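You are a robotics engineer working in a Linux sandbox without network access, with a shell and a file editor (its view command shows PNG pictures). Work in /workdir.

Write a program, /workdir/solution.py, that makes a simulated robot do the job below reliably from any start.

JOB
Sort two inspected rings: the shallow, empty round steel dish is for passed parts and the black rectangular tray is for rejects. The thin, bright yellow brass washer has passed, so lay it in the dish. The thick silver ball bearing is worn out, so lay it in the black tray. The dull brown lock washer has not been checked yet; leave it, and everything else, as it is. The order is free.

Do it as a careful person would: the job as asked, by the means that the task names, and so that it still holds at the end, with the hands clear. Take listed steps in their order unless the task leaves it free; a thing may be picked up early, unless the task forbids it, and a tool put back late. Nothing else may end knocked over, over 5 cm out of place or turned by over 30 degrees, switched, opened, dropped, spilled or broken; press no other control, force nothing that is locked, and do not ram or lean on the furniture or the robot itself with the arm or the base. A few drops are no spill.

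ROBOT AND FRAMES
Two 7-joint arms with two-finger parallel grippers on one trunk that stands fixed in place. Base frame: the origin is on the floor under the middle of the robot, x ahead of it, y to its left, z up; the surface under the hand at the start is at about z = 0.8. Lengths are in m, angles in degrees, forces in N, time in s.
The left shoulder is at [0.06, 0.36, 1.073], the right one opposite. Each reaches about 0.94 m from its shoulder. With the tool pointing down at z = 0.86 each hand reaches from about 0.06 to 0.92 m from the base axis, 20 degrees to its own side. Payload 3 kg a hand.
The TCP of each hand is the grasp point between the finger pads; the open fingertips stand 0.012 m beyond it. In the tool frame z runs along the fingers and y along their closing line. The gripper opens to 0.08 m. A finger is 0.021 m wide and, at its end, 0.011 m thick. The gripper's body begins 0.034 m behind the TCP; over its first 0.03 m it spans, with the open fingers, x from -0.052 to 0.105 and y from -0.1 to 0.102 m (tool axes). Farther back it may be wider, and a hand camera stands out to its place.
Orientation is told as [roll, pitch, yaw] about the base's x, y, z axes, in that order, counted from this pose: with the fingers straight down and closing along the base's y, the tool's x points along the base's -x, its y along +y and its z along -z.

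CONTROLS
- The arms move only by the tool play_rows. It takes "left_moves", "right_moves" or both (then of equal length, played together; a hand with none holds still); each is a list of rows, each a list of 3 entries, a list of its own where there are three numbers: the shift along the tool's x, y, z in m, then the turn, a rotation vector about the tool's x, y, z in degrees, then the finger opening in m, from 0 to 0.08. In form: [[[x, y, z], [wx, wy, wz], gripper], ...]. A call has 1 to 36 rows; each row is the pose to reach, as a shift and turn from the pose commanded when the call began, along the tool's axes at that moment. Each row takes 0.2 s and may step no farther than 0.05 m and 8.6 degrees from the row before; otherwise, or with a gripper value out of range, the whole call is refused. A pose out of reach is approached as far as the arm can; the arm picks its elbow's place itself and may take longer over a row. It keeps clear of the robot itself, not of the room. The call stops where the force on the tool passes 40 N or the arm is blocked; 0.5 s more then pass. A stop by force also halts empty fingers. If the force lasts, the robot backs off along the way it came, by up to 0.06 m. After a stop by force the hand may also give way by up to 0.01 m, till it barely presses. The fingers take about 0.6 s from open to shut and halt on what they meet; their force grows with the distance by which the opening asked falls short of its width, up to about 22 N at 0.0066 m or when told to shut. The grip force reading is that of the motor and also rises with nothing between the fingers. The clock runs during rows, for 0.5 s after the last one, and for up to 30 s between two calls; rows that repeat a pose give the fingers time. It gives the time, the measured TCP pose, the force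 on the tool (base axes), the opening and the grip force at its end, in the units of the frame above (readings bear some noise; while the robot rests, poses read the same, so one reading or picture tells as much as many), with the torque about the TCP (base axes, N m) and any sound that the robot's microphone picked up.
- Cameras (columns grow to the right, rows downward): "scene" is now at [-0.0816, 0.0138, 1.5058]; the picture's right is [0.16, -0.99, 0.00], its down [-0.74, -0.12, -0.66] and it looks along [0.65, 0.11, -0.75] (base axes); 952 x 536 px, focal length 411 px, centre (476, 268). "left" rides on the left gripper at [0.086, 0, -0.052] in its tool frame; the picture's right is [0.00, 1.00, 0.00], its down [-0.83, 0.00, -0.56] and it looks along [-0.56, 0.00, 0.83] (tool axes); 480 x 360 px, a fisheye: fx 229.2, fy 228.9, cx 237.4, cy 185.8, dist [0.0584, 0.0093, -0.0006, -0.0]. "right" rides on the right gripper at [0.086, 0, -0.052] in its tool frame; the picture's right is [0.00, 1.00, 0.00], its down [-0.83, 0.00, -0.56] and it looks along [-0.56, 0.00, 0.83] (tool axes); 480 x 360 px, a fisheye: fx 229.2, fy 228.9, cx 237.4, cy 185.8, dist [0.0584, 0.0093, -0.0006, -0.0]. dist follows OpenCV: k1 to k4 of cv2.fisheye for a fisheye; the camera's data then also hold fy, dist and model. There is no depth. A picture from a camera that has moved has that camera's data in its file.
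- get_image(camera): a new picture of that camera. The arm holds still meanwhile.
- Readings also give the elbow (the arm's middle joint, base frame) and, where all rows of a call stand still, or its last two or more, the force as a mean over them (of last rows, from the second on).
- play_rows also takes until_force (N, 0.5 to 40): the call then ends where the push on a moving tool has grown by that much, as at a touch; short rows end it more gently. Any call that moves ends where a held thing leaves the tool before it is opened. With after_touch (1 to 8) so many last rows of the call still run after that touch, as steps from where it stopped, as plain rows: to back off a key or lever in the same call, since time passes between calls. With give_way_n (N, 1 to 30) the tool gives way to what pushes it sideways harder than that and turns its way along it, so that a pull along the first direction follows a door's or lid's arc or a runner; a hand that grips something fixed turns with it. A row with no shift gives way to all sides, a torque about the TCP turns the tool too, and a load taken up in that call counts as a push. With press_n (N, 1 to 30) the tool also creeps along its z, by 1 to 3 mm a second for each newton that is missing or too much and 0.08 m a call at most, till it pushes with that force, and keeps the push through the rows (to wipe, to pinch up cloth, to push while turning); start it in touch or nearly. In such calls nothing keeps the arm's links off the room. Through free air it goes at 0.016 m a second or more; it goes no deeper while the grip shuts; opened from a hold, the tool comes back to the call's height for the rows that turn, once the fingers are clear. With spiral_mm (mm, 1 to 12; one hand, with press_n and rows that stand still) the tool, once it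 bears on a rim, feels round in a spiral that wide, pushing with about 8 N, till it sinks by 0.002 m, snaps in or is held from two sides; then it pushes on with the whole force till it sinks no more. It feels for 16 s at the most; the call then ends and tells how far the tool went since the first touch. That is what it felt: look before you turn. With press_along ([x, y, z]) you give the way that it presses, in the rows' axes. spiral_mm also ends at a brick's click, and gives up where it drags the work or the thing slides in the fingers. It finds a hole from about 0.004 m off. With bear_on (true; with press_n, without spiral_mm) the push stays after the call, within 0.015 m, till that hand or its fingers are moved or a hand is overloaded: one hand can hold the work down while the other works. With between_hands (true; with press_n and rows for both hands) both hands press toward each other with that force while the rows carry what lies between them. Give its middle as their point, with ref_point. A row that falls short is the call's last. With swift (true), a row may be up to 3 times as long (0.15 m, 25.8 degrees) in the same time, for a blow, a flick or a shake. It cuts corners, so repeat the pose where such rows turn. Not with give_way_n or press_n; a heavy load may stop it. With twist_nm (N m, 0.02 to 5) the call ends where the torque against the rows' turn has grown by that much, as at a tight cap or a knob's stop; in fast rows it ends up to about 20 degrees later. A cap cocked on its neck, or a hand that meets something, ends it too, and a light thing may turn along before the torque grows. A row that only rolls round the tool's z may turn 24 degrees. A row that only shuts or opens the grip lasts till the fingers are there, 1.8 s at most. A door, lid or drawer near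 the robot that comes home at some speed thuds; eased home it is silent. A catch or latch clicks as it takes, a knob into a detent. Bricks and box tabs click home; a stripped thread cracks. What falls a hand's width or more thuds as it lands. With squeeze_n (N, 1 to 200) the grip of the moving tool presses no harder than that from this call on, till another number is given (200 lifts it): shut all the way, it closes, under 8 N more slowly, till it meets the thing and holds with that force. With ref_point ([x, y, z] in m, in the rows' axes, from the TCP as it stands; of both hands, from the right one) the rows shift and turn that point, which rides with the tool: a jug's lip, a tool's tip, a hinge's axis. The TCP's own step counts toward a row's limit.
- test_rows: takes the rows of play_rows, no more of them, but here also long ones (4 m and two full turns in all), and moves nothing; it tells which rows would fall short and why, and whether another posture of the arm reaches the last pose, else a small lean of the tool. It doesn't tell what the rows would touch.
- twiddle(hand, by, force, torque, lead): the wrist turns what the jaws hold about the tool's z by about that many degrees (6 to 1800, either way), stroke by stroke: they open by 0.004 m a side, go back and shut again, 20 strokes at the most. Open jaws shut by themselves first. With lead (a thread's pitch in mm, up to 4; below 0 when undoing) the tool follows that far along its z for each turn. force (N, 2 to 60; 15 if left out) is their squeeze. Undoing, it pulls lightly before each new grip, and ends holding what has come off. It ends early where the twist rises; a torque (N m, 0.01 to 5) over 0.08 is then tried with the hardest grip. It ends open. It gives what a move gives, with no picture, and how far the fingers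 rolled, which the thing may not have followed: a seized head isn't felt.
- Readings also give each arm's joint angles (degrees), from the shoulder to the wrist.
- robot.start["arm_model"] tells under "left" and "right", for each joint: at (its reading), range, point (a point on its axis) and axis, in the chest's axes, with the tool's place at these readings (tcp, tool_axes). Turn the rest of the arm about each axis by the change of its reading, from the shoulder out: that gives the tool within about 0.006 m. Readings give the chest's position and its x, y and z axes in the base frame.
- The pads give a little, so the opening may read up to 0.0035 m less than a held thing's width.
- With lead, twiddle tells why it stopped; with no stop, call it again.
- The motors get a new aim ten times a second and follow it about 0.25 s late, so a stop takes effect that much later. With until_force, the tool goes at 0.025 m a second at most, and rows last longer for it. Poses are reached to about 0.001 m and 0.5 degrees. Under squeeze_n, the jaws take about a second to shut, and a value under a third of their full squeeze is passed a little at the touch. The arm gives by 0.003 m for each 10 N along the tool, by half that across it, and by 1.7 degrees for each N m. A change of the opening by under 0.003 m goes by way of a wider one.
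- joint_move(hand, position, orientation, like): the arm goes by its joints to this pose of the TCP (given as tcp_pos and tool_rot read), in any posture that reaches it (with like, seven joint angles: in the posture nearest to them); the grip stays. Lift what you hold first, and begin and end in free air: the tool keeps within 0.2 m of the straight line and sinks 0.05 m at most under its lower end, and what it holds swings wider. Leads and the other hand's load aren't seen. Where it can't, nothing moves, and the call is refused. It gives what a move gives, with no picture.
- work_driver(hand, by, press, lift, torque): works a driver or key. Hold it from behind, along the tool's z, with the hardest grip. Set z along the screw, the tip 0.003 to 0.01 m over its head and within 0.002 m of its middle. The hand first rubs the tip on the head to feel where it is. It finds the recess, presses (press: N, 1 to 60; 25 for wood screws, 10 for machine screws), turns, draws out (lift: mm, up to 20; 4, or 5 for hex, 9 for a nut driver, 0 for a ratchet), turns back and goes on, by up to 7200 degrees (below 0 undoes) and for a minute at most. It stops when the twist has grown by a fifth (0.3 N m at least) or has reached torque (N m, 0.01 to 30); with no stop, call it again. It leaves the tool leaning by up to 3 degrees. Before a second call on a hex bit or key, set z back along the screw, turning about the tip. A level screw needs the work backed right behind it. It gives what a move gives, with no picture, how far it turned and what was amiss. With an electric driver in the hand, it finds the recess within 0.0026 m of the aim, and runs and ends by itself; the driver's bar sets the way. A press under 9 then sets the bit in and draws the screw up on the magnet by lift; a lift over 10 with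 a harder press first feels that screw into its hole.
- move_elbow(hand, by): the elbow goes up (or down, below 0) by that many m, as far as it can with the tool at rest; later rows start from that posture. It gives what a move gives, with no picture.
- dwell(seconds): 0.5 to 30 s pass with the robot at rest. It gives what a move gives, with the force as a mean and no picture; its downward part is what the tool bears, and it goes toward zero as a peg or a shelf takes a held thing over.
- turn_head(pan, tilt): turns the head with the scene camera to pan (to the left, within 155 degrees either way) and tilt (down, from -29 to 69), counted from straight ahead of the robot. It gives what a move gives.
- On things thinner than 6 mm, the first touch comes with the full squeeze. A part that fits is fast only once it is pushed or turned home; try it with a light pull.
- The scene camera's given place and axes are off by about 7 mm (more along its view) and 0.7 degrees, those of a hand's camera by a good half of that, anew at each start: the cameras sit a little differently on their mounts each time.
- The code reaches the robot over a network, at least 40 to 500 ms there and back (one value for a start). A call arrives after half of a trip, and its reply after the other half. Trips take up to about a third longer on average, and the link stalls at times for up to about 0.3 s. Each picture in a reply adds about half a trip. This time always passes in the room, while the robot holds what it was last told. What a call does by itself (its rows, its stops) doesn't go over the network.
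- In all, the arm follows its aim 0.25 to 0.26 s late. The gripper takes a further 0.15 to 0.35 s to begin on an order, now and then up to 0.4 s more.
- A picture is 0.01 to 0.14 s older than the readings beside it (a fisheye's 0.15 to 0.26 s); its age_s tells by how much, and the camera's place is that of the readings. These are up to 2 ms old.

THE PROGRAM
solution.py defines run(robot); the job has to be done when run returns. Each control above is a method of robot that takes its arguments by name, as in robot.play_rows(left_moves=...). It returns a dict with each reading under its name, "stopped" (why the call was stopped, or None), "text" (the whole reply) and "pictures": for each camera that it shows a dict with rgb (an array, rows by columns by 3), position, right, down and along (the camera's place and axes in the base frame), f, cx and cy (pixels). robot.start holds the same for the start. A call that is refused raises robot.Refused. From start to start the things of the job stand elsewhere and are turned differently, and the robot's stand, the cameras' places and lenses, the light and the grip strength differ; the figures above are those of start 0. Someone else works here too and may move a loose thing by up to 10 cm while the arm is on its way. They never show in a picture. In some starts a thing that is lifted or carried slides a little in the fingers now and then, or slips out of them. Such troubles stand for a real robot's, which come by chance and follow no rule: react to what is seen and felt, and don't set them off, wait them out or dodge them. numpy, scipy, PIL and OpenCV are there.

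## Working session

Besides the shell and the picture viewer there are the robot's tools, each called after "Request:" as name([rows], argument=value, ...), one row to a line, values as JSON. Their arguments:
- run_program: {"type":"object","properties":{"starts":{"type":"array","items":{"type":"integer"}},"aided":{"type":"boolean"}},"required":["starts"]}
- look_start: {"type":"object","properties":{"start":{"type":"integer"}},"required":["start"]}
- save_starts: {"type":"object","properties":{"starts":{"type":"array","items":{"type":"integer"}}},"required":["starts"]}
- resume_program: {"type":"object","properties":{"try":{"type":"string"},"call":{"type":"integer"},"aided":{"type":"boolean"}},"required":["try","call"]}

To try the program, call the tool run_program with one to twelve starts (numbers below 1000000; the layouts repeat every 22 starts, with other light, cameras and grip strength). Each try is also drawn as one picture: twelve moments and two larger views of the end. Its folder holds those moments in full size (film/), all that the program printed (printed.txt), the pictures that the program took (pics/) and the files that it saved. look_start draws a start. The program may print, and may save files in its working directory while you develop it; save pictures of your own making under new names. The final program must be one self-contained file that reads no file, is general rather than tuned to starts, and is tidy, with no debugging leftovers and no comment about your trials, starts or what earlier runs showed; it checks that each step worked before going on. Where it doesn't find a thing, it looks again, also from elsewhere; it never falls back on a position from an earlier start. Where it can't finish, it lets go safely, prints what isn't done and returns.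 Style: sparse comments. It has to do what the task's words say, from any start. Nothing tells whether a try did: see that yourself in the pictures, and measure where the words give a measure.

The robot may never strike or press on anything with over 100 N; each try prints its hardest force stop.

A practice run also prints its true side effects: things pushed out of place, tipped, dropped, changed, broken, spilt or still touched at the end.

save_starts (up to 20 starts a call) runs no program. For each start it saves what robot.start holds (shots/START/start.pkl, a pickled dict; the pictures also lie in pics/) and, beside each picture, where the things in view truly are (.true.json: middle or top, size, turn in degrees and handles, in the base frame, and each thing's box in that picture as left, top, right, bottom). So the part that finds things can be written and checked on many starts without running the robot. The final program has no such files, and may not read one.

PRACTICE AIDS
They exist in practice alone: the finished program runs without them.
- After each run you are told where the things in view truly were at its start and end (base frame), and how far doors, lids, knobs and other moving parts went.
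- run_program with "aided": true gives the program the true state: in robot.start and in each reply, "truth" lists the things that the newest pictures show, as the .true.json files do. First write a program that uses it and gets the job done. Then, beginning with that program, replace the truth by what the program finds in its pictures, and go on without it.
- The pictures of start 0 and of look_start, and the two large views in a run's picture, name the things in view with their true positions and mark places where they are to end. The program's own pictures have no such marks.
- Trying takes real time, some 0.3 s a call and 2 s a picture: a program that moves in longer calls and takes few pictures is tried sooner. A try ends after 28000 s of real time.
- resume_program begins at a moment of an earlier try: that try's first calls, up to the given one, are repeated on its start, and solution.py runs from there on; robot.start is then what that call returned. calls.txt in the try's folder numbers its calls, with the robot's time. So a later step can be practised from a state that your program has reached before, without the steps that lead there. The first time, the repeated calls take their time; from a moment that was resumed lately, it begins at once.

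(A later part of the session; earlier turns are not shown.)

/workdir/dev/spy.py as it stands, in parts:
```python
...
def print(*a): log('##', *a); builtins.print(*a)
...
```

View /workdir/runs/007_start59/film.png

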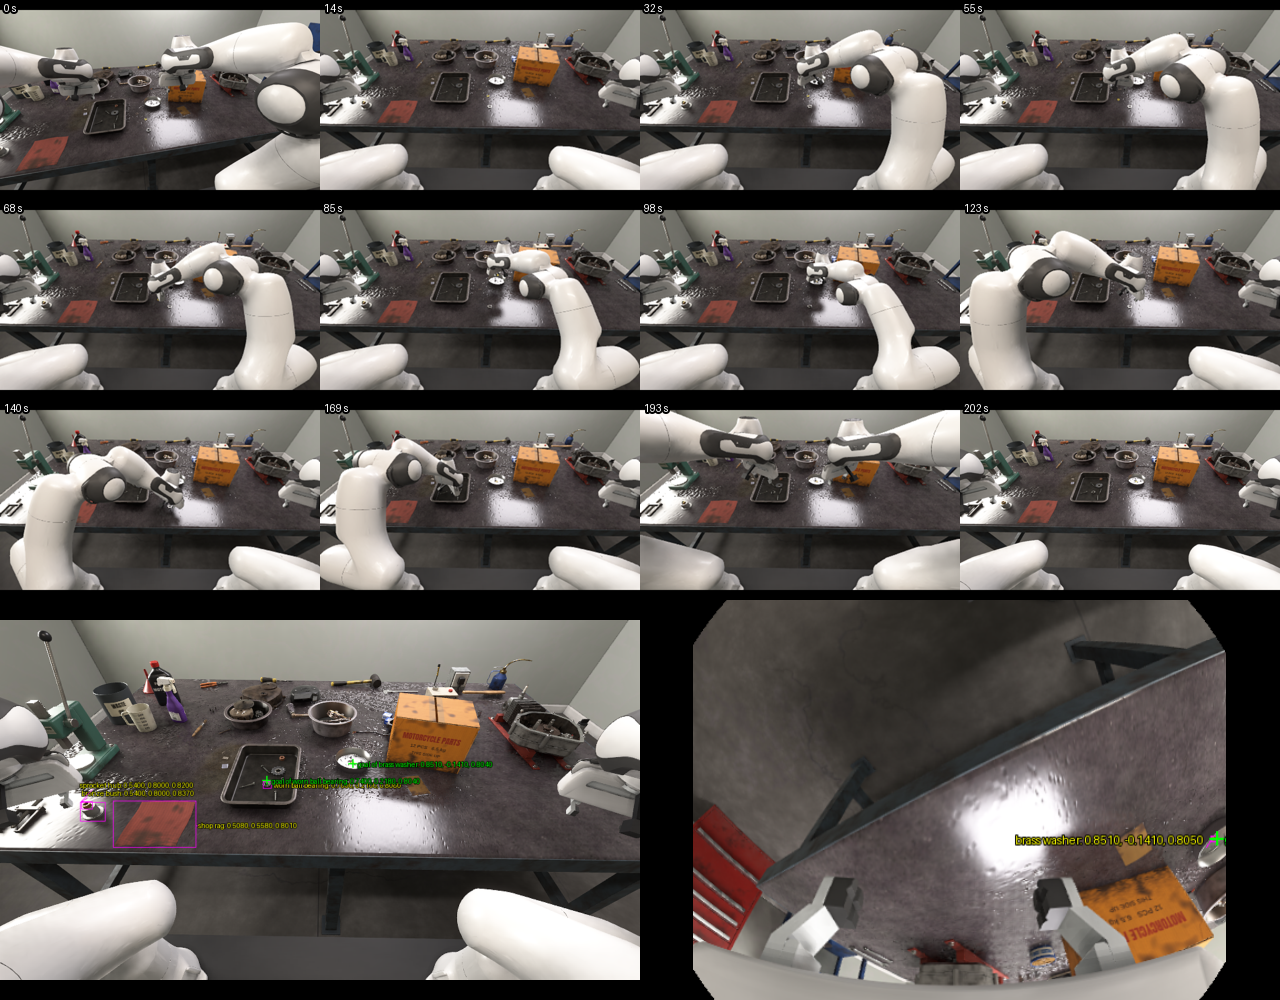

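Request:
run_program(starts=[60,61,62,63,64,65,66,69], aided=true)

```text
start 60: the program ran to its end; ended at 169 s after 70 calls; force stops 0; side effects: none; picture: runs/008_start60/film.png
truly, at the start (base frame, m): brass washer middle [0.455, -0.056, 0.801], turned 92.0 degrees; soak dish top [0.856, -0.126, 0.804], turned -4.0 degrees; worn ball bearing middle [0.501, -0.06, 0.804], turned 144.0 degrees; drain tray top [0.74, 0.217, 0.804], turned -90.0 degrees; worn ball bearing inner race middle [0.501, -0.06, 0.804], turned to 0.0 degrees (shut 0.0, open 360.0); long flange bolt middle [0.628, 0.166, 0.808], turned 6.0 degrees; long flange bolt middle [0.691, 0.286, 0.808], turned -66.0 degrees; long flange bolt middle [0.709, 0.156, 0.808], turned -9.0 degrees; drain tray middle [0.74, 0.217, 0.825], turned -90.0 degrees; cardboard scrap middle [0.718, -0.385, 0.802]; front sprocket middle [0.785, 0.174, 0.807], turned -88.0 degrees; long flange bolt middle [0.793, 0.228, 0.808], turned 41.0 degrees; lock washer middle [0.75, 0.0, 0.801], turned -90.0 degrees; clean steel dish middle [0.856, -0.126, 0.818], turned -4.0 degrees; rusty nut middle [0.869, 0.168, 0.81], turned -88.0 degrees
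truly, at the end (base frame, m): brass washer middle [0.856, -0.125, 0.805], turned 115.0 degrees; soak dish top [0.855, -0.123, 0.804], turned -4.0 degrees; worn ball bearing middle [0.704, 0.221, 0.808], turned 145.0 degrees; drain tray top [0.74, 0.217, 0.804], turned -90.0 degrees; shop rag middle [0.508, 0.558, 0.801]; bronze bush middle [0.54, 0.8, 0.837], slid to 0.0 (shut 0.0, open 0.012); sprocket hub middle [0.54, 0.8, 0.82], turned -90.0 degrees
truly, parts that move: worn ball bearing inner race turns from 0 (shut) to 360 (open) degrees: 0 at the start, 0 to 0 on the way, 0 at the end; left carton flap turns from 0 (shut) to 190 (open) degrees: -0 at the start, -0 to -0 on the way, -0 at the end; bronze bush slides from 0 (shut) to 12 (open) mm: 0 at the start, 0 to 0 on the way, 0 at the end; right carton flap turns from 0 (shut) to 190 (open) degrees: -0 at the start, -0 to -0 on the way, -0 at the end
Done: the brass washer lies in the steel dish and the ball bearing in the black tray.

start 61: the program ran to its end; ended at 199 s after 88 calls; force stops 0; side effects: none; picture: runs/008_start61/film.png
truly, at the start (base frame, m): brass washer middle [0.491, -0.253, 0.801], turned 158.0 degrees; soak dish top [0.757, -0.118, 0.804], turned -37.0 degrees; worn ball bearing middle [0.58, -0.17, 0.804], turned 21.0 degrees; drain tray top [0.619, 0.252, 0.804], turned -77.0 degrees; long flange bolt middle [0.603, 0.185, 0.808], turned 4.0 degrees; lock washer middle [0.7, 0.05, 0.801], turned -90.0 degrees; front sprocket middle [0.673, 0.22, 0.807], turned -74.0 degrees; cardboard scrap middle [0.668, -0.335, 0.802]; drain tray middle [0.619, 0.252, 0.825], turned -77.0 degrees; long flange bolt middle [0.522, 0.176, 0.808],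 turned 19.0 degrees; rusty nut middle [0.756, 0.234, 0.81], turned -74.0 degrees; long flange bolt middle [0.668, 0.274, 0.808], turned 54.0 degrees; right carton flap middle [0.869, -0.487, 1.017], turned to -0.0 degrees (shut 0.0, open 190.0); long flange bolt middle [0.556, 0.308, 0.808], turned -53.0 degrees; worn ball bearing inner race middle [0.58, -0.17, 0.804], turned to 0.0 degrees (shut 0.0, open 360.0); left carton flap middle [0.908, -0.337, 1.017], turned to -0.0 degrees (shut 0.0, open 190.0)
truly, at the end (base frame, m): brass washer middle [0.748, -0.091, 0.805], turned 175.0 degrees; soak dish top [0.757, -0.118, 0.804], turned -37.0 degrees; worn ball bearing middle [0.579, 0.224, 0.808], turned 137.0 degrees; drain tray top [0.619, 0.252, 0.804], turned -77.0 degrees; shop rag middle [0.458, 0.608, 0.801]; bronze bush middle [0.49, 0.85, 0.837], slid to 0.0 (shut 0.0, open 0.012); sprocket hub middle [0.49, 0.85, 0.82], turned -90.0 degrees
truly, parts that move: right carton flap turns from 0 (shut) to 190 (open) degrees: -0 at the start, -0 to -0 on the way, -0 at the end; worn ball bearing inner race turns from 0 (shut) to 360 (open) degrees: 0 at the start, 0 to 0 on the way, 0 at the end; left carton flap turns from 0 (shut) to 190 (open) degrees: -0 at the start, -0 to -0 on the way, -0 at the end; bronze bush slides from 0 (shut) to 12 (open) mm: 0 at the start, 0 to 0 on the way, 0 at the end
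Trying again: the brass washer slipped out of the fingers.
Trying again: the ball bearing is no longer seen under the hand.
Trying again: the ball bearing slipped out of the fingers.
Done: the brass washer lies in the steel dish and the ball bearing in the black tray.

start 62: the program ran to its end; ended at 356 s after 137 calls; force stops 0; side effects: none; picture: runs/008_start62/film.png
truly, at the start (base frame, m): brass washer middle [0.519, -0.141, 0.801], turned 58.0 degrees; soak dish top [0.813, -0.079, 0.804], turned 176.0 degrees; worn ball bearing middle [0.456, -0.034, 0.804], turned 1.0 degrees; drain tray top [0.592, 0.305, 0.804], turned -100.0 degrees; drain tray middle [0.592, 0.305, 0.825], turned -100.0 degrees; long flange bolt middle [0.552, 0.249, 0.808], turned -19.0 degrees; left carton flap middle [0.858, -0.287, 1.017], turned to -0.0 degrees (shut 0.0, open 190.0); front sprocket middle [0.63, 0.255, 0.807], turned -97.0 degrees; long flange bolt middle [0.646, 0.306, 0.808], turned 31.0 degrees; long flange bolt middle [0.556, 0.381, 0.808], turned -76.0 degrees; long flange bolt middle [0.474, 0.273, 0.808], turned -4.0 degrees; cardboard scrap middle [0.618, -0.285, 0.802]; rusty nut middle [0.712, 0.235, 0.81], turned -97.0 degrees; right carton flap middle [0.819, -0.437, 1.017], turned to -0.0 degrees (shut 0.0, open 190.0); lock washer middle [0.65, 0.1, 0.801], turned -90.0 degrees; worn ball bearing inner race middle [0.456, -0.034, 0.804], turned to 0.0 degrees (shut 0.0, open 360.0)
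truly, at the end (base frame, m): soak dish top [0.808, -0.083, 0.804], turned 176.0 degrees; worn ball bearing middle [0.555, 0.312, 0.808], turned -142.0 degrees; drain tray top [0.592, 0.305, 0.804], turned -100.0 degrees; shop rag middle [0.408, 0.658, 0.801]; bronze bush middle [0.44, 0.9, 0.837], slid to 0.0 (shut 0.0, open 0.012); sprocket hub middle [0.44, 0.9, 0.82], turned -90.0 degrees; long flange bolt middle [0.556, 0.381, 0.808], turned -76.0 degrees
truly, parts that move: left carton flap turns from 0 (shut) to 190 (open) degrees: -0 at the start, -0 to -0 on the way, -0 at the end; right carton flap turns from 0 (shut) to 190 (open) degrees: -0 at the start, -0 to -0 on the way, -0 at the end; worn ball bearing inner race turns from 0 (shut) to 360 (open) degrees: 0 at the start, 0 to 0 on the way, 0 at the end; bronze bush slides from 0 (shut) to 12 (open) mm: 0 at the start, 0 to 0 on the way, 0 at the end
Trying again: the brass washer slipped out of the fingers.
Trying again: the brass washer slipped out of the fingers.
Trying again: the ball bearing slipped out of the fingers.
Trying again: the ball bearing slipped out of the fingers.
Done: the brass washer lies in the steel dish and the ball bearing in the black tray.

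start 63: the program ran to its end; ended at 197 s after 77 calls; force stops 0; side effects: none; picture: runs/008_start63/film.png
truly, at the start (base frame, m): brass washer middle [0.442, -0.16, 0.801], turned -52.0 degrees; soak dish top [0.613, -0.276, 0.804], turned 136.0 degrees; worn ball bearing middle [0.41, 0.134, 0.804], turned 98.0 degrees; drain tray top [0.69, 0.167, 0.804], turned -90.0 degrees; long flange bolt middle [0.578, 0.116, 0.808], turned 6.0 degrees; worn ball bearing inner race middle [0.41, 0.134, 0.804], turned to 0.0 degrees (shut 0.0, open 360.0); long flange bolt middle [0.641, 0.236, 0.808], turned -66.0 degrees; drain tray middle [0.69, 0.167, 0.825], turned -90.0 degrees; long flange bolt middle [0.659, 0.106, 0.808], turned -9.0 degrees; clean steel dish middle [0.613, -0.276, 0.818], turned 136.0 degrees; cardboard scrap middle [0.668, -0.435, 0.802]; front sprocket middle [0.735, 0.124, 0.807], turned -88.0 degrees; long flange bolt middle [0.743, 0.178, 0.808], turned 41.0 degrees; left carton flap middle [0.908, -0.437, 1.017], turned to -0.0 degrees (shut 0.0, open 190.0); lock washer middle [0.7, -0.05, 0.801], turned -90.0 degrees; rusty nut middle [0.819, 0.118, 0.81], turned -88.0 degrees
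truly, at the end (base frame, m): brass washer middle [0.612, -0.275, 0.805], turned -55.0 degrees; soak dish top [0.613, -0.275, 0.804], turned 136.0 degrees; worn ball bearing middle [0.643, 0.15, 0.808], turned -170.0 degrees; drain tray top [0.689, 0.168, 0.804], turned -90.0 degrees; shop rag middle [0.458, 0.508, 0.801]; bronze bush middle [0.49, 0.75, 0.837], slid to 0.0 (shut 0.0, open 0.012); sprocket hub middle [0.49, 0.75, 0.82], turned -90.0 degrees
truly, parts that move: worn ball bearing inner race turns from 0 (shut) to 360 (open) degrees: 0 at the start, 0 to 0 on the way, -0 at the end; left carton flap turns from 0 (shut) to 190 (open) degrees: -0 at the start, -0 to -0 on the way, -0 at the end; right carton flap turns from 0 (shut) to 190 (open) degrees: -0 at the start, -0 to -0 on the way, -0 at the end; bronze bush slides from 0 (shut) to 12 (open) mm: 0 at the start, 0 to 0 on the way, 0 at the end
Trying again: the brass washer is no longer seen under the hand.
Done: the brass washer lies in the steel dish and the ball bearing in the black tray.

start 64: the program ran to its end; ended at 168 s after 69 calls; force stops 0; side effects: none; picture: runs/008_start64/film.png
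truly, at the start (base frame, m): brass washer middle [0.5, -0.28, 0.801], turned -148.0 degrees; soak dish top [0.81, -0.106, 0.804], turned -163.0 degrees; worn ball bearing middle [0.415, -0.041, 0.804], turned 169.0 degrees; drain tray top [0.582, 0.201, 0.804], turned -88.0 degrees; cardboard scrap middle [0.618, -0.385, 0.802]; front sprocket middle [0.629, 0.159, 0.807], turned -86.0 degrees; long flange bolt middle [0.553, 0.138, 0.808], turned -8.0 degrees; left carton flap middle [0.858, -0.387, 1.017], turned to -0.0 degrees (shut 0.0, open 190.0); drain tray middle [0.582, 0.201, 0.825], turned -88.0 degrees; rusty nut middle [0.713, 0.155, 0.81], turned -86.0 degrees; long flange bolt middle [0.635, 0.213, 0.808], turned 42.0 degrees; right carton flap middle [0.819, -0.537, 1.017], turned to -0.0 degrees (shut 0.0, open 190.0); lock washer middle [0.65, 0.0, 0.801], turned -90.0 degrees; long flange bolt middle [0.472, 0.146, 0.808], turned 7.0 degrees; long flange bolt middle [0.532, 0.268, 0.808], turned -64.0 degrees; parts carton middle [0.839, -0.462, 0.907], turned 166.0 degrees
truly, at the end (base frame, m): brass washer middle [0.811, -0.108, 0.805], turned -133.0 degrees; soak dish top [0.81, -0.105, 0.804], turned -163.0 degrees; worn ball bearing middle [0.54, 0.186, 0.808], turned 131.0 degrees; drain tray top [0.582, 0.201, 0.804], turned -88.0 degrees; shop rag middle [0.408, 0.558, 0.801]; bronze bush middle [0.44, 0.8, 0.837], slid to 0.0 (shut 0.0, open 0.012); sprocket hub middle [0.44, 0.8, 0.82], turned -90.0 degrees
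truly, parts that move: left carton flap turns from 0 (shut) to 190 (open) degrees: -0 at the start, -0 to -0 on the way, -0 at the end; right carton flap turns from 0 (shut) to 190 (open) degrees: -0 at the start, -0 to -0 on the way, -0 at the end; worn ball bearing inner race turns from 0 (shut) to 360 (open) degrees: 0 at the start, 0 to 0 on the way, 0 at the end; bronze bush slides from 0 (shut) to 12 (open) mm: 0 at the start, 0 to 0 on the way, 0 at the end
Done: the brass washer lies in the steel dish and the ball bearing in the black tray.

start 65: the program ran to its end; ended at 166 s after 69 calls; force stops 0; side effects: none; picture: runs/008_start65/film.png
truly, at the start (base frame, m): brass washer middle [0.542, -0.117, 0.801], turned -107.0 degrees; soak dish top [0.63, 0.013, 0.804], turned -67.0 degrees; worn ball bearing middle [0.47, 0.083, 0.804], turned 61.0 degrees; drain tray top [0.546, 0.327, 0.804], turned -89.0 degrees; long flange bolt middle [0.435, 0.273, 0.808], turned 7.0 degrees; drain tray middle [0.546, 0.327, 0.825], turned -89.0 degrees; long flange bolt middle [0.517, 0.264, 0.808], turned -8.0 degrees; long flange bolt middle [0.496, 0.395, 0.808], turned -65.0 degrees; front sprocket middle [0.592, 0.285, 0.807], turned -87.0 degrees; long flange bolt middle [0.599, 0.338, 0.808], turned 42.0 degrees; rusty nut middle [0.677, 0.28, 0.81], turned -87.0 degrees; lock washer middle [0.6, 0.15, 0.801], turned -90.0 degrees; cardboard scrap middle [0.568, -0.235, 0.802]; clean steel dish middle [0.63, 0.013, 0.818], turned -67.0 degrees; worn ball bearing inner race middle [0.47, 0.083, 0.804], turned to 0.0 degrees (shut 0.0, open 360.0); left carton flap middle [0.808, -0.237, 1.017], turned to -0.0 degrees (shut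 0.0, open 190.0)
truly, at the end (base frame, m): brass washer middle [0.628, 0.011, 0.805], turned -116.0 degrees; soak dish top [0.632, 0.012, 0.804], turned -67.0 degrees; worn ball bearing middle [0.441, 0.341, 0.808], turned -56.0 degrees; drain tray top [0.546, 0.327, 0.804], turned -89.0 degrees; shop rag middle [0.358, 0.708, 0.801]; long flange bolt middle [0.496, 0.395, 0.808], turned -65.0 degrees; worn ball bearing inner race middle [0.441, 0.341, 0.808], turned to 0.0 degrees (shut 0.0, open 360.0); bronze bush middle [0.39, 0.95, 0.837], slid to 0.0 (shut 0.0, open 0.012)
truly, parts that move: worn ball bearing inner race turns from 0 (shut) to 360 (open) degrees: 0 at the start, 0 to 0 on the way, 0 at the end; left carton flap turns from 0 (shut) to 190 (open) degrees: -0 at the start, -0 to -0 on the way, -0 at the end; right carton flap turns from 0 (shut) to 190 (open) degrees: -0 at the start, -0 to -0 on the way, -0 at the end; bronze bush slides from 0 (shut) to 12 (open) mm: 0 at the start, 0 to 0 on the way, 0 at the end
Done: the brass washer lies in the steel dish and the ball bearing in the black tray.

start 66: the program ran to its end; ended at 180 s after 73 calls; force stops 0; side effects: none; picture: runs/008_start66/film.png
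truly, at the start (base frame, m): brass washer middle [0.251, -0.158, 0.801], turned 70.0 degrees; soak dish top [0.537, -0.14, 0.804], turned 168.0 degrees; worn ball bearing middle [0.728, 0.052, 0.804], turned -20.0 degrees; drain tray top [0.59, 0.267, 0.804], turned -90.0 degrees; left carton flap middle [0.808, -0.337, 1.017], turned to -0.0 degrees (shut 0.0, open 190.0); long flange bolt middle [0.478, 0.216, 0.808], turned 6.0 degrees; long flange bolt middle [0.559, 0.206, 0.808], turned -9.0 degrees; drain tray middle [0.59, 0.267, 0.825], turned -90.0 degrees; front sprocket middle [0.635, 0.224, 0.807], turned -88.0 degrees; lock washer middle [0.6, 0.05, 0.801], turned -90.0 degrees; clean steel dish middle [0.537, -0.14, 0.818], turned 168.0 degrees; long flange bolt middle [0.541, 0.336, 0.808], turned -66.0 degrees; long flange bolt middle [0.643, 0.278, 0.808], turned 41.0 degrees; cardboard scrap middle [0.568, -0.335, 0.802]; right carton flap middle [0.769, -0.487, 1.017], turned to -0.0 degrees (shut 0.0, open 190.0); rusty nut middle [0.719, 0.218, 0.81], turned -88.0 degrees
truly, at the end (base frame, m): brass washer middle [0.536, -0.14, 0.805], turned 94.0 degrees; soak dish top [0.538, -0.139, 0.804], turned 168.0 degrees; worn ball bearing middle [0.545, 0.257, 0.808], turned -45.0 degrees; drain tray top [0.59, 0.267, 0.804], turned -90.0 degrees; shop rag middle [0.358, 0.608, 0.801]; bronze bush middle [0.39, 0.85, 0.837], slid to 0.0 (shut 0.0, open 0.012); sprocket hub middle [0.39, 0.85, 0.82], turned -90.0 degrees
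truly, parts that move: left carton flap turns from 0 (shut) to 190 (open) degrees: -0 at the start, -0 to -0 on the way, -0 at the end; right carton flap turns from 0 (shut) to 190 (open) degrees: -0 at the start, -0 to -0 on the way, -0 at the end; worn ball bearing inner race turns from 0 (shut) to 360 (open) degrees: 0 at the start, 0 to 0 on the way, 0 at the end; bronze bush slides from 0 (shut) to 12 (open) mm: 0 at the start, 0 to 0 on the way, 0 at the end
Done: the brass washer lies in the steel dish and the ball bearing in the black tray.

start 69: the program ran to its end; ended at 176 s after 71 calls; force stops 0; side effects: none; picture: runs/008_start69/film.png
truly, at the start (base frame, m): brass washer middle [0.751, -0.041, 0.801], turned 46.0 degrees; soak dish top [0.884, -0.085, 0.804], turned -24.0 degrees; worn ball bearing middle [0.582, -0.168, 0.804], turned -49.0 degrees; drain tray top [0.74, 0.267, 0.804], turned -90.0 degrees; long flange bolt middle [0.628, 0.216, 0.808], turned 6.0 degrees; long flange bolt middle [0.691, 0.336, 0.808], turned -66.0 degrees; drain tray middle [0.74, 0.267, 0.825], turned -90.0 degrees; long flange bolt middle [0.709, 0.206, 0.808], turned -9.0 degrees; worn ball bearing inner race middle [0.582, -0.168, 0.804], turned to 0.0 degrees (shut 0.0, open 360.0); front sprocket middle [0.785, 0.224, 0.807], turned -88.0 degrees; long flange bolt middle [0.793, 0.278, 0.808], turned 41.0 degrees; rusty nut middle [0.869, 0.218, 0.81], turned -88.0 degrees; lock washer middle [0.75, 0.05, 0.801], turned -90.0 degrees; foil seal middle [0.822, 0.459, 0.801]; cardboard scrap middle [0.718, -0.335, 0.802]; shop rag middle [0.508, 0.608, 0.801]
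truly, at the end (base frame, m): soak dish top [0.884, -0.086, 0.804], turned -24.0 degrees; worn ball bearing middle [0.704, 0.259, 0.808], turned -73.0 degrees; drain tray top [0.74, 0.267, 0.804], turned -90.0 degrees; shop rag middle [0.508, 0.608, 0.801]; bronze bush middle [0.54, 0.85, 0.837], slid to 0.0 (shut 0.0, open 0.012); sprocket hub middle [0.54, 0.85, 0.82], turned -90.0 degrees
truly, parts that move: worn ball bearing inner race turns from 0 (shut) to 360 (open) degrees: 0 at the start, 0 to 0 on the way, 0 at the end; left carton flap turns from 0 (shut) to 190 (open) degrees: -0 at the start, -0 to -0 on the way, -0 at the end; bronze bush slides from 0 (shut) to 12 (open) mm: 0 at the start, 0 to 0 on the way, 0 at the end; right carton flap turns from 0 (shut) to 190 (open) degrees: -0 at the start, -0 to -0 on the way, -0 at the end
Done: the brass washer lies in the steel dish and the ball bearing in the black tray.
```

```bash
cd /workdir; grep -v "> grasp\|> release" runs/008_start62/out.txt | cut -c1-150 | sed -n 10,190p
```

```text
  7 pic right 3
  8 t13.3 left 18  [0.3006, 0.5999, 1.0908] [0.1, -0.2, 29.7] w 0.08 
  8 t13.3 right 18  [0.2999, -0.6013, 1.0911] [-0.2, -0.1, -29.9] w 0.0799 
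  10 pic scene 4
   > survey [array([ 0.81 , -0.078]), array([0.584, 0.307])] 7.8s
   > leads [array([ 0.5164, -0.1434]), array([ 0.8684, -0.5208]), array([ 1.039 , -0.4934])] 3.0s
  11 t32.6 left 27  [0.5125, -0.1213, 0.9278] [-0.2, 0.2, -59.7] w 0.08 
  12 t34.5 left 6  [0.5166, -0.1435, 0.92] [0.0, -0.5, -62.8] w 0.08 
  13 pic left 5
   > sight ('brass washer', array([ 0.5174, -0.1348]), array([-1.6,  6.2])) 0.2s
  14 t39.1 left 14  [0.517, -0.1349, 0.9196] [0.1, 0.0, -2.5] w 0.08 
  15 pic left 6
   > sight ('brass washer', array([ 0.512 , -0.1398]), array([-7. ,  1.2])) 0.2s
   > calibrate (2, 'CALERR', array([-0. , -0.8]), array([-1.7,  6.2,  1.2])) 0.0s
   > neighbours ([], 805) 0.4s
  16 t43.7 left 14  [0.5184, -0.1416, 0.8893] [0.0, 0.1, -62.6] w 0.0353 
  17 t46.8 left 12 uf [0.5185, -0.1418, 0.8424] [0.0, 0.1, -62.5] w 0.0353 
  18 pic left 7
   > sight ('brass washer', array([ 0.5206, -0.1438]), array([ 1.6, -2.8])) 0.1s
   > calibrate (3, 'CALERR', array([-0.1, -1.2]), array([-2.2,  5.3,  6.2])) 0.0s
  19 t49.1 left 6  [0.519, -0.142, 0.8419] [0.0, 0.1, -62.5] w 0.0353 
  20 t51.0 left 6 uf [0.5191, -0.1426, 0.827] [0.0, 0.1, -62.5] w 0.0353 
  21 t52.9 left 6  [0.5188, -0.1418, 0.8232] [0.0, 0.1, -62.5] w 0.0353 
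  22 t56.9 left 24 uf [0.5197, -0.1421, 0.812] [0.0, 0.1, -62.5] w 0.0353 stopped in row 16 (left hand): the force on the tool changed by as much as w
  23 t58.8 left 4  [0.5197, -0.1421, 0.812] [0.0, 0.1, -62.5] w 0.0177 
  24 t61.3 left 9  [0.5189, -0.1411, 0.8898] [0.0, 0.1, -62.5] w 0.0 stopped in row 9 (left hand): the held thing left the tool; the commanded pose is
## Trying again: the brass washer slipped out of the fingers.
  25 t64.3 left 7  [0.5187, -0.1406, 0.9201] [0.0, 0.1, -62.5] w 0.0801 
  26 t66.2 left 6  [0.5196, -0.1415, 0.9197] [0.0, 0.1, -62.5] w 0.0801 
  27 pic left 8
   > sight ('brass washer', array([ 0.5183, -0.1431]), array([-0.7, -1.1])) 0.3s
  28 t71.3 left 14  [0.5181, -0.1435, 0.9203] [-0.3, -0.1, -3.0] w 0.0801 
  29 pic left 9
   > sight ('brass washer', array([ 0.5197, -0.1427]), array([ 0.7, -0.7])) 0.3s
   > calibrate (2, 'CALERR', array([-0.3,  0.3]), array([-1.3,  4.4,  6. ])) 0.0s
   > neighbours ([], 835) 0.6s
  30 t76.1 left 14  [0.5186, -0.1417, 0.8896] [0.0, 0.1, -62.1] w 0.0348 
  31 t79.2 left 12 uf [0.5185, -0.1416, 0.8424] [0.0, 0.1, -62.1] w 0.0348 
  32 pic left 10
   > sight ('brass washer', array([ 0.5193, -0.1417]), array([0.3, 0.3])) 0.1s
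   > calibrate (3, 'CALERR', array([-0.1,  0.2]), array([-1.4,  4.4,  6.7])) 0.0s
  33 t81.5 left 6  [0.5186, -0.1415, 0.8424] [0.0, 0.1, -62.6] w 0.0348 
  34 t83.4 left 6 uf [0.5185, -0.1416, 0.8253] [0.0, 0.1, -62.6] w 0.0348 
  35 t85.3 left 6  [0.5193, -0.1417, 0.8237] [0.0, 0.1, -62.6] w 0.0348 
  36 t89.7 left 25 uf [0.5187, -0.1421, 0.8119] [0.0, 0.1, -62.6] w 0.0348 stopped in row 18 (left hand): the force on the tool changed by as much as 
  37 t91.6 left 4  [0.5187, -0.1421, 0.812] [0.0, 0.1, -62.6] w 0.0173 
  38 t94.1 left 9  [0.5197, -0.1414, 0.8908] [0.0, 0.1, -62.6] w 0.0173 
      TRUE brass washer [0.519, -0.142, 0.801] -> [0.52, -0.141, 0.879] tilt 0
  39 t97.9 left 18  [0.7532, -0.073, 0.8905] [1.2, -17.3, -35.0] w 0.0001 stopped in row 15 (left hand): the held thing left the tool; the commanded p
      TRUE brass washer [0.52, -0.141, 0.879] -> [0.717, -0.103, 0.801] tilt 180
## Trying again: the brass washer slipped out of the fingers.
  40 t100.1 left 7  [0.7514, -0.0742, 0.9197] [1.2, -17.3, -35.1] w 0.0802 
  41 t102.4 left 8  [0.7534, -0.0724, 0.9199] [3.1, -11.6, -46.8] w 0.0802 
  42 pic left 11
   > sight ('brass washer', array([ 0.7172, -0.1036]), array([ 0.2, -0.6])) 0.3s
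   > recheck ('steel dish', array([ 0.812, -0.078]), False) 0.1s
  43 t112.2 left 27  [0.3362, 0.5545, 1.0786] [-0.9, -0.6, 24.4] w 0.0802 
  44 t114.3 left 7  [0.2999, 0.6001, 1.0898] [0.2, 0.1, 30.0] w 0.0802 
  45 t120.1 right 24  [0.7174, -0.1048, 1.089] [0.2, 0.0, 66.3] w 0.0799 
  46 t122.8 right 10  [0.718, -0.1022, 0.9205] [-0.2, -0.1, 66.5] w 0.0799 
  47 pic right 12
   > sight ('brass washer', array([ 0.7156, -0.1076]), array([-1.4, -4.6])) 0.2s
   > recheck ('steel dish', array([ 0.81 , -0.084]), False) 0.0s
  48 t128.0 right 12  [0.5786, -0.0448, 0.9204] [0.0, -0.1, 21.2] w 0.0799 
  49 t131.2 right 12  [0.7158, -0.1079, 0.9204] [-0.1, 0.1, -23.9] w 0.0799 
  50 pic right 13
   > sight ('brass washer', array([ 0.7102, -0.0998]), array([-6.8,  3.2])) 0.2s
   > calibrate (2, 'CALERR', array([-0.3,  2. ]), array([1.5, 5.7, 1. ])) 0.0s
   > recheck ('steel dish', array([ 0.814, -0.078]), False) 0.1s
   > neighbours ([], 1410) 0.6s
  51 t135.1 right 6  [0.7099, -0.0967, 0.8904] [-0.1, 0.1, -23.9] w 0.0347 
  52 t138.4 right 13 uf [0.7099, -0.0967, 0.8414] [0.0, 0.1, -23.9] w 0.0347 
  53 pic right 14
   > sight ('brass washer', array([ 0.7167, -0.101 ]), array([-0.3,  2. ])) 0.1s
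   > calibrate (3, 'CALERR', array([-0.2,  2. ]), array([1.5, 5.8, 1.4])) 0.0s
  54 t140.7 right 6  [0.7099, -0.0988, 0.8418] [0.0, 0.1, -23.4] w 0.0347 
  55 t142.6 right 6 uf [0.709, -0.099, 0.8253] [0.0, 0.1, -23.4] w 0.0347 
  56 t144.5 right 6  [0.7099, -0.097, 0.8242] [0.1, -0.4, -23.4] w 0.0347 
  57 t148.8 right 26 uf [0.7097, -0.0975, 0.8122] [0.1, -0.3, -23.4] w 0.0347 stopped in row 18 (right hand): the force on the tool changed by as much
  58 t151.2 right 4  [0.7096, -0.0975, 0.8122] [0.1, -0.3, -23.4] w 0.0175 
  59 t153.7 right 9  [0.7104, -0.0971, 0.8898] [0.1, -0.3, -23.4] w 0.0175 
      TRUE brass washer [0.717, -0.101, 0.801] -> [0.718, -0.1, 0.879] tilt 180
  60 t157.7 right 12  [0.799, -0.0824, 0.8905] [14.5, -3.8, -54.8] w 0.0175 
      TRUE brass washer [0.718, -0.1, 0.879] -> [0.806, -0.088, 0.88] tilt 165
  61 pic right 15
   > recheck ('steel dish', array([ 0.812, -0.078]), False) 0.1s
  62 t160.4 right 6  [0.7974, -0.0839, 0.8901] [14.5, -3.8, -54.8] w 0.0175 
  63 t164.9 right 19 uf [0.7975, -0.0836, 0.8344] [14.5, -3.8, -54.8] w 0.0175 
      TRUE brass washer [0.805, -0.09, 0.88] -> [0.805, -0.089, 0.824] tilt 165
  64 t169.6 right 25 uf [0.7982, -0.0838, 0.821] [14.4, -3.8, -54.8] w 0.0175 stopped in row 20 (right hand): the force on the tool changed by as much
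      TRUE brass washer [0.805, -0.089, 0.824] -> [0.806, -0.09, 0.811] tilt 165
  65 t171.3 right 4  [0.7985, -0.0838, 0.8225] [14.4, -3.8, -54.7] w 0.029 
      TRUE brass washer [0.806, -0.09, 0.811] -> [0.803, -0.092, 0.805] tilt 180
      TRUE soak dish_top [0.813, -0.079, 0.804] -> [0.808, -0.083, 0.804] tilt None
      TRUE clean steel dish [0.813, -0.079, 0.818] -> [0.808, -0.083, 0.818] tilt 0
  66 t174.0 right 10  [0.7978, -0.0846, 0.9193] [14.4, -3.8, -54.8] w 0.0292 
  67 t177.6 right 14  [0.7352, -0.0512, 0.9187] [2.6, -6.8, -2.3] w 0.0798 
  68 t181.1 right 14  [0.798, -0.0845, 0.9203] [-0.1, -0.5, 50.4] w 0.0798 
  69 pic right 16
   > sight ('brass washer', array([ 0.8032, -0.0898]), array([0.2, 2.2])) 0.2s
   > recheck ('steel dish', array([ 0.808, -0.078]), False) 0.1s
   > leads [array([ 0.4596, -0.036 ]), array([0.817, 0.358]), array([0.813 , 0.3384])] 3.5s
  70 t189.6 right 15  [0.4596, -0.0368, 0.9216] [0.2, 0.2, 54.0] w 0.0798 
  71 pic right 17
   > sight ('ball bearing', array([ 0.456 , -0.0324]), array([0. , 1.6])) 0.2s
  72 t194.3 right 14  [0.4569, -0.032, 0.9197] [0.0, 0.0, -4.9] w 0.0798 
  73 pic right 18
   > sight ('ball bearing', array([ 0.457, -0.033]), array([1., 1.])) 0.2s
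   > calibrate (2, 'CALERR', array([-0. ,  0.5]), array([0.9, 5. , 1.3])) 0.0s
   > neighbours ([], 156) 0.6s
  74 t199.0 right 14  [0.4561, -0.0345, 0.8896] [-0.3, 0.0, 54.3] w 0.0478 
  75 t202.1 right 12 uf [0.4557, -0.0341, 0.8426] [-0.3, 0.0, 54.3] w 0.0478 
  76 pic right 19
   > sight ('ball bearing', array([ 0.4564, -0.0335]), array([0.4, 0.5])) 0.1s
   > calibrate (3, 'CALERR', array([0.1, 0.5]), array([1. , 5. , 1.8])) 0.0s
  77 t204.4 right 6  [0.4557, -0.0332, 0.8422] [0.1, 0.3, 54.3] w 0.0478 
  78 t206.3 right 6 uf [0.4561, -0.0333, 0.826] [0.1, 0.3, 54.3] w 0.0478 
  79 t208.2 right 6  [0.4561, -0.0341, 0.8246] [0.1, -0.2, 54.6] w 0.0478 
  80 t212.6 right 26 uf [0.4558, -0.0336, 0.8121] [0.0, -0.2, 54.6] w 0.0478 stopped in row 18 (right hand): the force on the tool changed by as much 
  81 t214.3 right 4  [0.4561, -0.0336, 0.812] [0.0, -0.1, 54.6] w 0.0306 
  82 t216.8 right 9  [0.4564, -0.0339, 0.8908] [0.0, -0.2, 54.6] w 0.0306 
      TRUE worn ball bearing [0.456, -0.035, 0.805] -> [0.456, -0.035, 0.883] tilt 0
  83 t220.3 right 22  [0.4881, 0.1352, 0.8904] [0.8, -4.8, 47.6] w 0.0001 stopped in row 12 (right hand): the held thing left the tool; the commanded 
      TRUE worn ball bearing [0.456, -0.035, 0.883] -> [0.499, 0.083, 0.804] tilt 0
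## Trying again: the ball bearing slipped out of the fingers.
  84 t223.4 right 7  [0.4883, 0.1342, 0.9205] [0.7, -5.0, 47.6] w 0.0799 
  85 t225.9 right 9  [0.489, 0.1353, 0.9198] [0.0, 0.0, 64.0] w 0.0799 
  86 pic right 20
   > sight ('ball bearing', array([0.4991, 0.0842]), array([0.1, 1.2])) 0.3s
   > recheck ('black tray', array([0.584, 0.307]), False) 1.0s
  87 t232.0 right 15  [0.4981, 0.0846, 0.9209] [0.0, -0.1, 0.4] w 0.0799 
  88 pic right 21
   > sight ('ball bearing', array([0.4997, 0.0836]), array([0.7, 0.6])) 0.3s
   > calibrate (2, 'CALERR', array([-0.1,  0.5]), array([0.8, 4.3, 1.6])) 0.0s
   > recheck ('black tray', array([0.584, 0.307]), False) 0.9s
   > neighbours ([], 497) 0.5s
  89 t239.4 right 23  [0.4994, 0.0829, 0.8898] [0.4, 0.1, 120.3] w 0.0482 
  90 t242.5 right 12 uf [0.4993, 0.0838, 0.8424] [0.4, 0.1, 120.3] w 0.0482 
  91 pic right 22
   > sight ('ball bearing', array([0.5003, 0.0835]), array([1.3, 0.5])) 0.1s
   > calibrate (3, 'CALERR', array([0.3, 0.9]), array([1.2, 4.9, 1. ])) 0.0s
  92 t244.8 right 6  [0.4989, 0.0833, 0.8418] [-0.3, -0.1, 120.3] w 0.0482 
  93 t246.7 right 6 uf [0.4992, 0.0838, 0.826] [-0.3, -0.1, 120.3] w 0.0482 
  94 t248.6 right 6  [0.4992, 0.0835, 0.8238] [-0.3, -0.1, 120.3] w 0.0482 
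  95 t252.8 right 25 uf [0.4987, 0.083, 0.8121] [-0.1, -0.1, 120.3] w 0.0482 stopped in row 18 (right hand): the force on the tool changed by as much 
  96 t254.8 right 4  [0.4994, 0.0835, 0.812] [-0.1, -0.1, 120.3] w 0.0305 
  97 t258.0 right 9  [0.499, 0.084, 0.8909] [-0.1, 0.0, 120.3] w 0.0 stopped in row 9 (right hand): the held thing left the tool; the commanded pose i
      TRUE worn ball bearing [0.499, 0.083, 0.805] -> [0.484, 0.076, 0.804] tilt 180
## Trying again: the ball bearing slipped out of the fingers.
  98 t260.8 right 7  [0.4991, 0.0845, 0.9196] [0.0, 0.0, 120.3] w 0.0798 
  99 t264.3 right 14  [0.4993, 0.0838, 0.9206] [0.1, -0.3, 60.5] w 0.0798 
  100 pic right 23
   > sight ('ball bearing', array([0.4836, 0.076 ]), array([-0.4,  0. ])) 0.3s
   > recheck ('black tray', array([0.584, 0.307]), False) 0.8s
  101 t272.5 right 26  [0.2978, -0.599, 1.093] [-0.2, 0.0, -30.3] w 0.0798 
  102 t277.7 left 22  [0.4831, 0.0759, 0.92] [0.2, 0.0, -49.1] w 0.0802 
  103 pic left 24
   > sight ('ball bearing', array([0.484 , 0.0756]), array([ 0. , -0.4])) 0.3s
   > recheck ('black tray', array([0.584, 0.307]), False) 1.0s
  104 t283.5 left 14  [0.4837, 0.0759, 0.9203] [0.0, 0.3, 11.1] w 0.0802 
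  105 pic left 25
   > sight ('ball bearing', array([0.4844, 0.0756]), array([ 0.4, -0.4])) 0.2s
   > calibrate (2, 'CALERR', array([ 0.2, -0.1]), array([-1.1,  4.3,  6.7])) 0.0s
   > recheck ('black tray', array([0.584, 0.307]), False) 0.7s
   > neighbours ([], 440) 0.4s
  106 t289.1 left 16  [0.4846, 0.0759, 0.8892] [0.1, 0.2, -63.3] w 0.0478 
  107 t292.2 left 12 uf [0.485, 0.0757, 0.8427] [0.1, 0.2, -63.3] w 0.0478 
  108 pic left 26
   > sight ('ball bearing', array([0.4846, 0.0755]), array([ 0.6, -0.5])) 0.1s
   > calibrate (3, 'CALERR', array([ 0.2, -0.2]), array([-1.2,  4.2,  7.7])) 0.0s
  109 t294.5 left 6  [0.4847, 0.0761, 0.8423] [-0.1, -0.3, -63.8] w 0.0478 
  110 t296.4 left 6 uf [0.4836, 0.0759, 0.8259] [-0.1, -0.3, -63.8] w 0.0478 
  111 t298.3 left 6  [0.4846, 0.076, 0.8243] [0.0, 0.0, -64.1] w 0.0478 
  112 t302.3 left 26 uf [0.485, 0.076, 0.812] [0.0, 0.0, -64.1] w 0.0478 stopped in row 17 (left hand): the force on the tool changed by as much as wa
  113 t304.4 left 4  [0.485, 0.076, 0.8121] [0.0, 0.0, -64.2] w 0.0303 
  114 t306.9 left 9  [0.4845, 0.0748, 0.8897] [0.0, 0.0, -64.2] w 0.0303 
      TRUE worn ball bearing [0.485, 0.076, 0.805] -> [0.485, 0.075, 0.882] tilt 180
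  115 t311.1 left 17  [0.5537, 0.3119, 0.8907] [0.0, -0.2, -20.7] w 0.0304 
      TRUE worn ball bearing [0.485, 0.075, 0.882] -> [0.554, 0.312, 0.881] tilt 180
  116 pic left 27
   > recheck ('black tray', array([0.584, 0.307]), False) 0.7s
```

```bash
cd /workdir; for s in 60 61 63 64 65 66 69; do echo == $s; grep  "CALERR\|TRUE.*dish\|TRUE.*tray\|TRUE.*lock\|##\|still_home\|SOUND" runs/008_start$s/out.txt | cut -c1-130; done
```

```text
== 60
   > calibrate (2, 'CALERR', array([-0.2, -0.5]), array([-2.8,  4.6,  0.8])) 0.0s
   > calibrate (3, 'CALERR', array([ 0.1, -0.5]), array([-3. ,  4.4,  3.2])) 0.0s
      TRUE soak dish_top [0.856, -0.126, 0.804] -> [0.855, -0.123, 0.804] tilt None
      TRUE clean steel dish [0.856, -0.126, 0.818] -> [0.855, -0.123, 0.818] tilt 0
   > calibrate (2, 'CALERR', array([-0.3, -0.5]), array([-0.5,  1.6,  0.3])) 0.0s
   > calibrate (3, 'CALERR', array([-0.7, -0.7]), array([-0.8,  0.4,  6.7])) 0.0s
   > still_home True 0.1s
   > still_home True 0.2s
## Done: the brass washer lies in the steel dish and the ball bearing in the black tray.
== 61
   > calibrate (2, 'CALERR', array([-0.2,  1.2]), array([-0.9,  1.4,  0.2])) 0.0s
   > calibrate (3, 'CALERR', array([-0. ,  0.8]), array([-1.3,  2. , -2.4])) 0.0s
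## Trying again: the brass washer slipped out of the fingers.
   > calibrate (2, 'CALERR', array([-0.2,  0.2]), array([-1.9,  1.4, -2.5])) 0.0s
## Trying again: the ball bearing is no longer seen under the hand.
   > calibrate (2, 'CALERR', array([-0.4,  0.1]), array([-2.2,  1.4, -2.5])) 0.0s
   > calibrate (3, 'CALERR', array([-0.6, -0. ]), array([-2.2,  1.2, -1.5])) 0.0s
## Trying again: the ball bearing slipped out of the fingers.
   > calibrate (2, 'CALERR', array([-1.2,  0.3]), array([-1.8,  0.4, -2.2])) 0.0s
   > calibrate (3, 'CALERR', array([-1.2,  0.3]), array([-1.7,  0.4, -2.2])) 0.0s
   > still_home True 0.1s
   > still_home True 0.2s
## Done: the brass washer lies in the steel dish and the ball bearing in the black tray.
== 63
   > calibrate (2, 'CALERR', array([ 0.3, -0.2]), array([-2.1, -3.4, -0.4])) 0.0s
## Trying again: the brass washer is no longer seen under the hand.
   > calibrate (2, 'CALERR', array([-0.6, -0.5]), array([-2. , -3.9, -0.4])) 0.0s
   > calibrate (3, 'CALERR', array([-0.8, -0.6]), array([-2.1, -3.9, -1. ])) 0.0s
   > calibrate (2, 'CALERR', array([ 0.8, -0.5]), array([-2.7, -3.2, -1. ])) 0.0s
   > calibrate (3, 'CALERR', array([ 0.5, -0.7]), array([-2.6, -3.7,  0.2])) 0.0s
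   > still_home True 0.1s
   > still_home True 0.2s
## Done: the brass washer lies in the steel dish and the ball bearing in the black tray.
== 64
   > calibrate (2, 'CALERR', array([-0.1, -0.2]), array([4.1, 2.2, 0.5])) 0.0s
   > calibrate (3, 'CALERR', array([-0.1,  0. ]), array([4.3, 1.7, 3.8])) 0.0s
   > calibrate (2, 'CALERR', array([ 0.2, -0.5]), array([3.9, 1.5, 3.8])) 0.0s
   > calibrate (3, 'CALERR', array([-0.1, -0.5]), array([4. , 1. , 5.9])) 0.0s
   > still_home True 0.1s
   > still_home True 0.2s
## Done: the brass washer lies in the steel dish and the ball bearing in the black tray.
== 65
   > calibrate (2, 'CALERR', array([0.1, 0.5]), array([ 2.2, -1.2, -0. ])) 0.0s
   > calibrate (3, 'CALERR', array([-0.2,  0.6]), array([ 2.2, -1.5,  0.8])) 0.0s
   > calibrate (2, 'CALERR', array([ 0.2, -0.2]), array([ 1.6, -2.2,  0.6])) 0.0s
   > calibrate (3, 'CALERR', array([ 0.4, -0.3]), array([ 1.4, -1.9, -0.9])) 0.0s
   > still_home True 0.1s
   > still_home True 0.2s
## Done: the brass washer lies in the steel dish and the ball bearing in the black tray.
== 66
   > calibrate (2, 'CALERR', array([-0.5,  0.3]), array([2.3, 7.6, 1.5])) 0.0s
   > calibrate (3, 'CALERR', array([-0.5,  0.2]), array([2.3, 7.5, 3.3])) 0.0s
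   > calibrate (2, 'CALERR', array([ 0.4, -0.1]), array([-1.1, -0.8, -0.1])) 0.0s
   > calibrate (3, 'CALERR', array([-0.2,  0.2]), array([-0.7, -1.8,  4.9])) 0.0s
   > still_home True 0.1s
   > still_home True 0.1s
## Done: the brass washer lies in the steel dish and the ball bearing in the black tray.
== 69
   > calibrate (2, 'CALERR', array([-1.1,  0.3]), array([ 3. , -0.8,  0.1])) 0.0s
   > calibrate (3, 'CALERR', array([-1.4,  0.4]), array([ 3. , -0.9, -0.2])) 0.0s
   > calibrate (2, 'CALERR', array([-0.1,  1.1]), array([3.1, 3.9, 0.7])) 0.0s
   > calibrate (3, 'CALERR', array([0.3, 1.1]), array([ 3.3,  4.5, -0.9])) 0.0s
   > still_home True 0.1s
   > still_home True 0.2s
## Done: the brass washer lies in the steel dish and the ball bearing in the black tray.
```

```bash
cd /workdir; cat > dev/slide.py <<'E'
import re,sys,glob,numpy as np
from scipy.spatial.transform import Rotation as R
D=np.diag([-1.,1,-1])
for f in sorted(sum([glob.glob(f'runs/{p}_*/out.txt') for p in sys.argv[1:]],[])):
    cur=None; out=[]
    for l in open(f):
        m=re.match(r'\s+(\d+) t[\d.]+ (\w+) \d+ (uf)? (\[.*?\]) (\[.*?\]) w ([\d.]+)',l)
        if m: cur=(int(m[1]),np.array(eval(m[4])),R.from_euler('xyz',eval(m[5]),degrees=True).as_matrix()@D,float(m[6]))
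        m=re.match(r'\s+TRUE (brass washer|worn ball bearing) \[.*?\] -> (\[.*?\]) tilt (\S+)',l)
        if m and cur and (0.015<cur[3]<0.02 or .028<cur[3]<.032 and 'ball' in m[1]):
            loc=(np.array(eval(m[2]))-cur[1])@cur[2]*1e3
            tt=np.degrees(np.arccos(-cur[2][2,2]))
            t=float(m[3]); t=min(t,180-t)
            out.append('%s(%.0f %.0f %.0f|%.0f)'%(m[1][0],*loc,t-tt))
    print(f[5:-8],' '.join(out))
E
python3 dev/slide.py 007 008; grep -n -B4 -A8 "TRUE soak dish" runs/008_start60/out.txt | cut -c1-140
```

```text
007_start57 b(-1 0 11|-0) b(-0 -0 11|-0) b(-1 1 11|-0) b(-1 -0 11|-0) b(-1 -0 11|-0) w(-1 0 12|1) w(-0 0 14|-0) w(-0 0 13|0) w(-1 -0 14|0) w(-0 -0 14|0)
007_start58 b(-1 0 11|-0) b(0 -0 11|-0) b(-1 -1 10|-0) b(-0 -0 11|-0) b(-0 0 11|-0) w(-1 -0 8|-0) w(-1 0 8|0) w(-1 -0 8|-0) w(-1 -0 7|-0) w(-1 -0 7|-0)
007_start59 b(2 -0 11|-0) b(3 -0 11|0) b(2 -0 11|-0) b(2 -1 11|-0) b(2 -0 11|0) w(-1 0 7|-0) w(-1 0 7|1) w(-1 0 7|-0) w(-1 -1 8|-0) w(-1 0 7|-0)
008_start60 b(0 -0 11|0) b(0 0 11|-0) b(0 0 11|0) b(-1 0 11|0) b(-1 0 11|0) w(-1 -0 7|-0) w(-0 1 7|-0) w(-0 1 7|-0) w(-1 0 7|-0) w(-0 -0 8|-0)
008_start61 b(0 0 11|1) b(-0 -1 11|1) w(-1 -1 8|-0) w(-2 -0 8|-0) w(-1 -1 10|0) w(-2 -0 11|-0) w(-2 0 11|-0) w(-1 0 10|-0)
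008_start62 b(0 0 12|-0) b(-8 0 11|-0) b(-8 -0 11|0) b(-8 0 11|0) b(-9 0 11|0) w(1 -0 8|-0) w(-0 1 8|0) w(-0 0 10|-0) w(-0 0 14|0) w(-1 0 13|0)
008_start63 b(1 -0 10|-0) b(1 0 10|1) b(0 -0 10|1) b(0 -0 10|1) w(1 -0 7|0) w(1 0 8|-0) w(1 0 8|-0) w(1 0 8|-0) w(1 0 7|-0)
008_start64 b(1 0 11|-0) b(1 0 11|-0) b(0 0 11|-0) b(0 -1 11|-0) b(0 -0 11|-0) w(1 -0 7|-0) w(0 0 8|-0) w(0 -0 8|0) w(1 -0 8|0) w(0 -1 8|0)
008_start65 b(1 0 11|-0) b(1 -0 10|-0) b(1 -0 11|-0) b(2 -0 11|-0) w(-0 -0 14|2) w(-1 -0 14|0) w(-1 0 15|2) w(-1 -0 14|2) w(-1 -1 14|1)
008_start66 b(-1 -0 11|-0) b(-1 -0 11|1) b(-1 0 11|-0) b(-1 -0 11|-0) b(-1 1 11|-0) w(1 0 7|-0) w(1 -0 8|-0) w(1 -0 8|-0) w(1 0 8|-0) w(1 0 8|-0)
008_start69 b(-1 0 11|-0) b(-0 0 11|-0) b(-0 -0 10|0) b(-1 0 11|0) w(1 -0 7|0) w(1 -0 8|-0) w(0 -0 8|0) w(1 0 8|-0) w(0 0 7|0)
55-  28 t70.1 right 24 uf [0.8539, -0.1273, 0.8194] [-3.7, -14.2, 32.2] w 0.0174 stopped in row 19 (right hand): the force on the tool chang
56-      TRUE brass washer [0.857, -0.126, 0.82] -> [0.857, -0.126, 0.809] tilt 15
57-  29 t71.8 right 4  [0.8539, -0.1272, 0.8197] [-3.7, -14.3, 32.1] w 0.0286 
58-      TRUE brass washer [0.857, -0.126, 0.809] -> [0.856, -0.125, 0.805] tilt 0
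59:      TRUE soak dish_top [0.856, -0.126, 0.804] -> [0.855, -0.123, 0.804] tilt None
60-      TRUE clean steel dish [0.856, -0.126, 0.818] -> [0.855, -0.123, 0.818] tilt 0
61-  30 t74.6 right 11  [0.8536, -0.1268, 0.9199] [-3.7, -14.3, 32.2] w 0.0286 
62-  31 t76.5 right 6  [0.8531, -0.1276, 0.9193] [-3.1, -11.7, 31.5] w 0.0796 
63-  32 pic right 9
64-   > sight ('brass washer', array([ 0.8559, -0.1253]), array([-0.1, -0.3])) 0.2s
65-   > recheck ('steel dish', array([ 0.856, -0.122]), False) 0.1s
66-   > leads [array([ 0.4976, -0.064 ]), array([ 0.8896, -0.1334]), array([0.7874, 0.1774])] 3.5s
67-   > grasp ('left', 0, array([  0.4976,  -0.064 ,   0.812 , -59.1061,   0.    ,  -0.    ])) 0.0s
```

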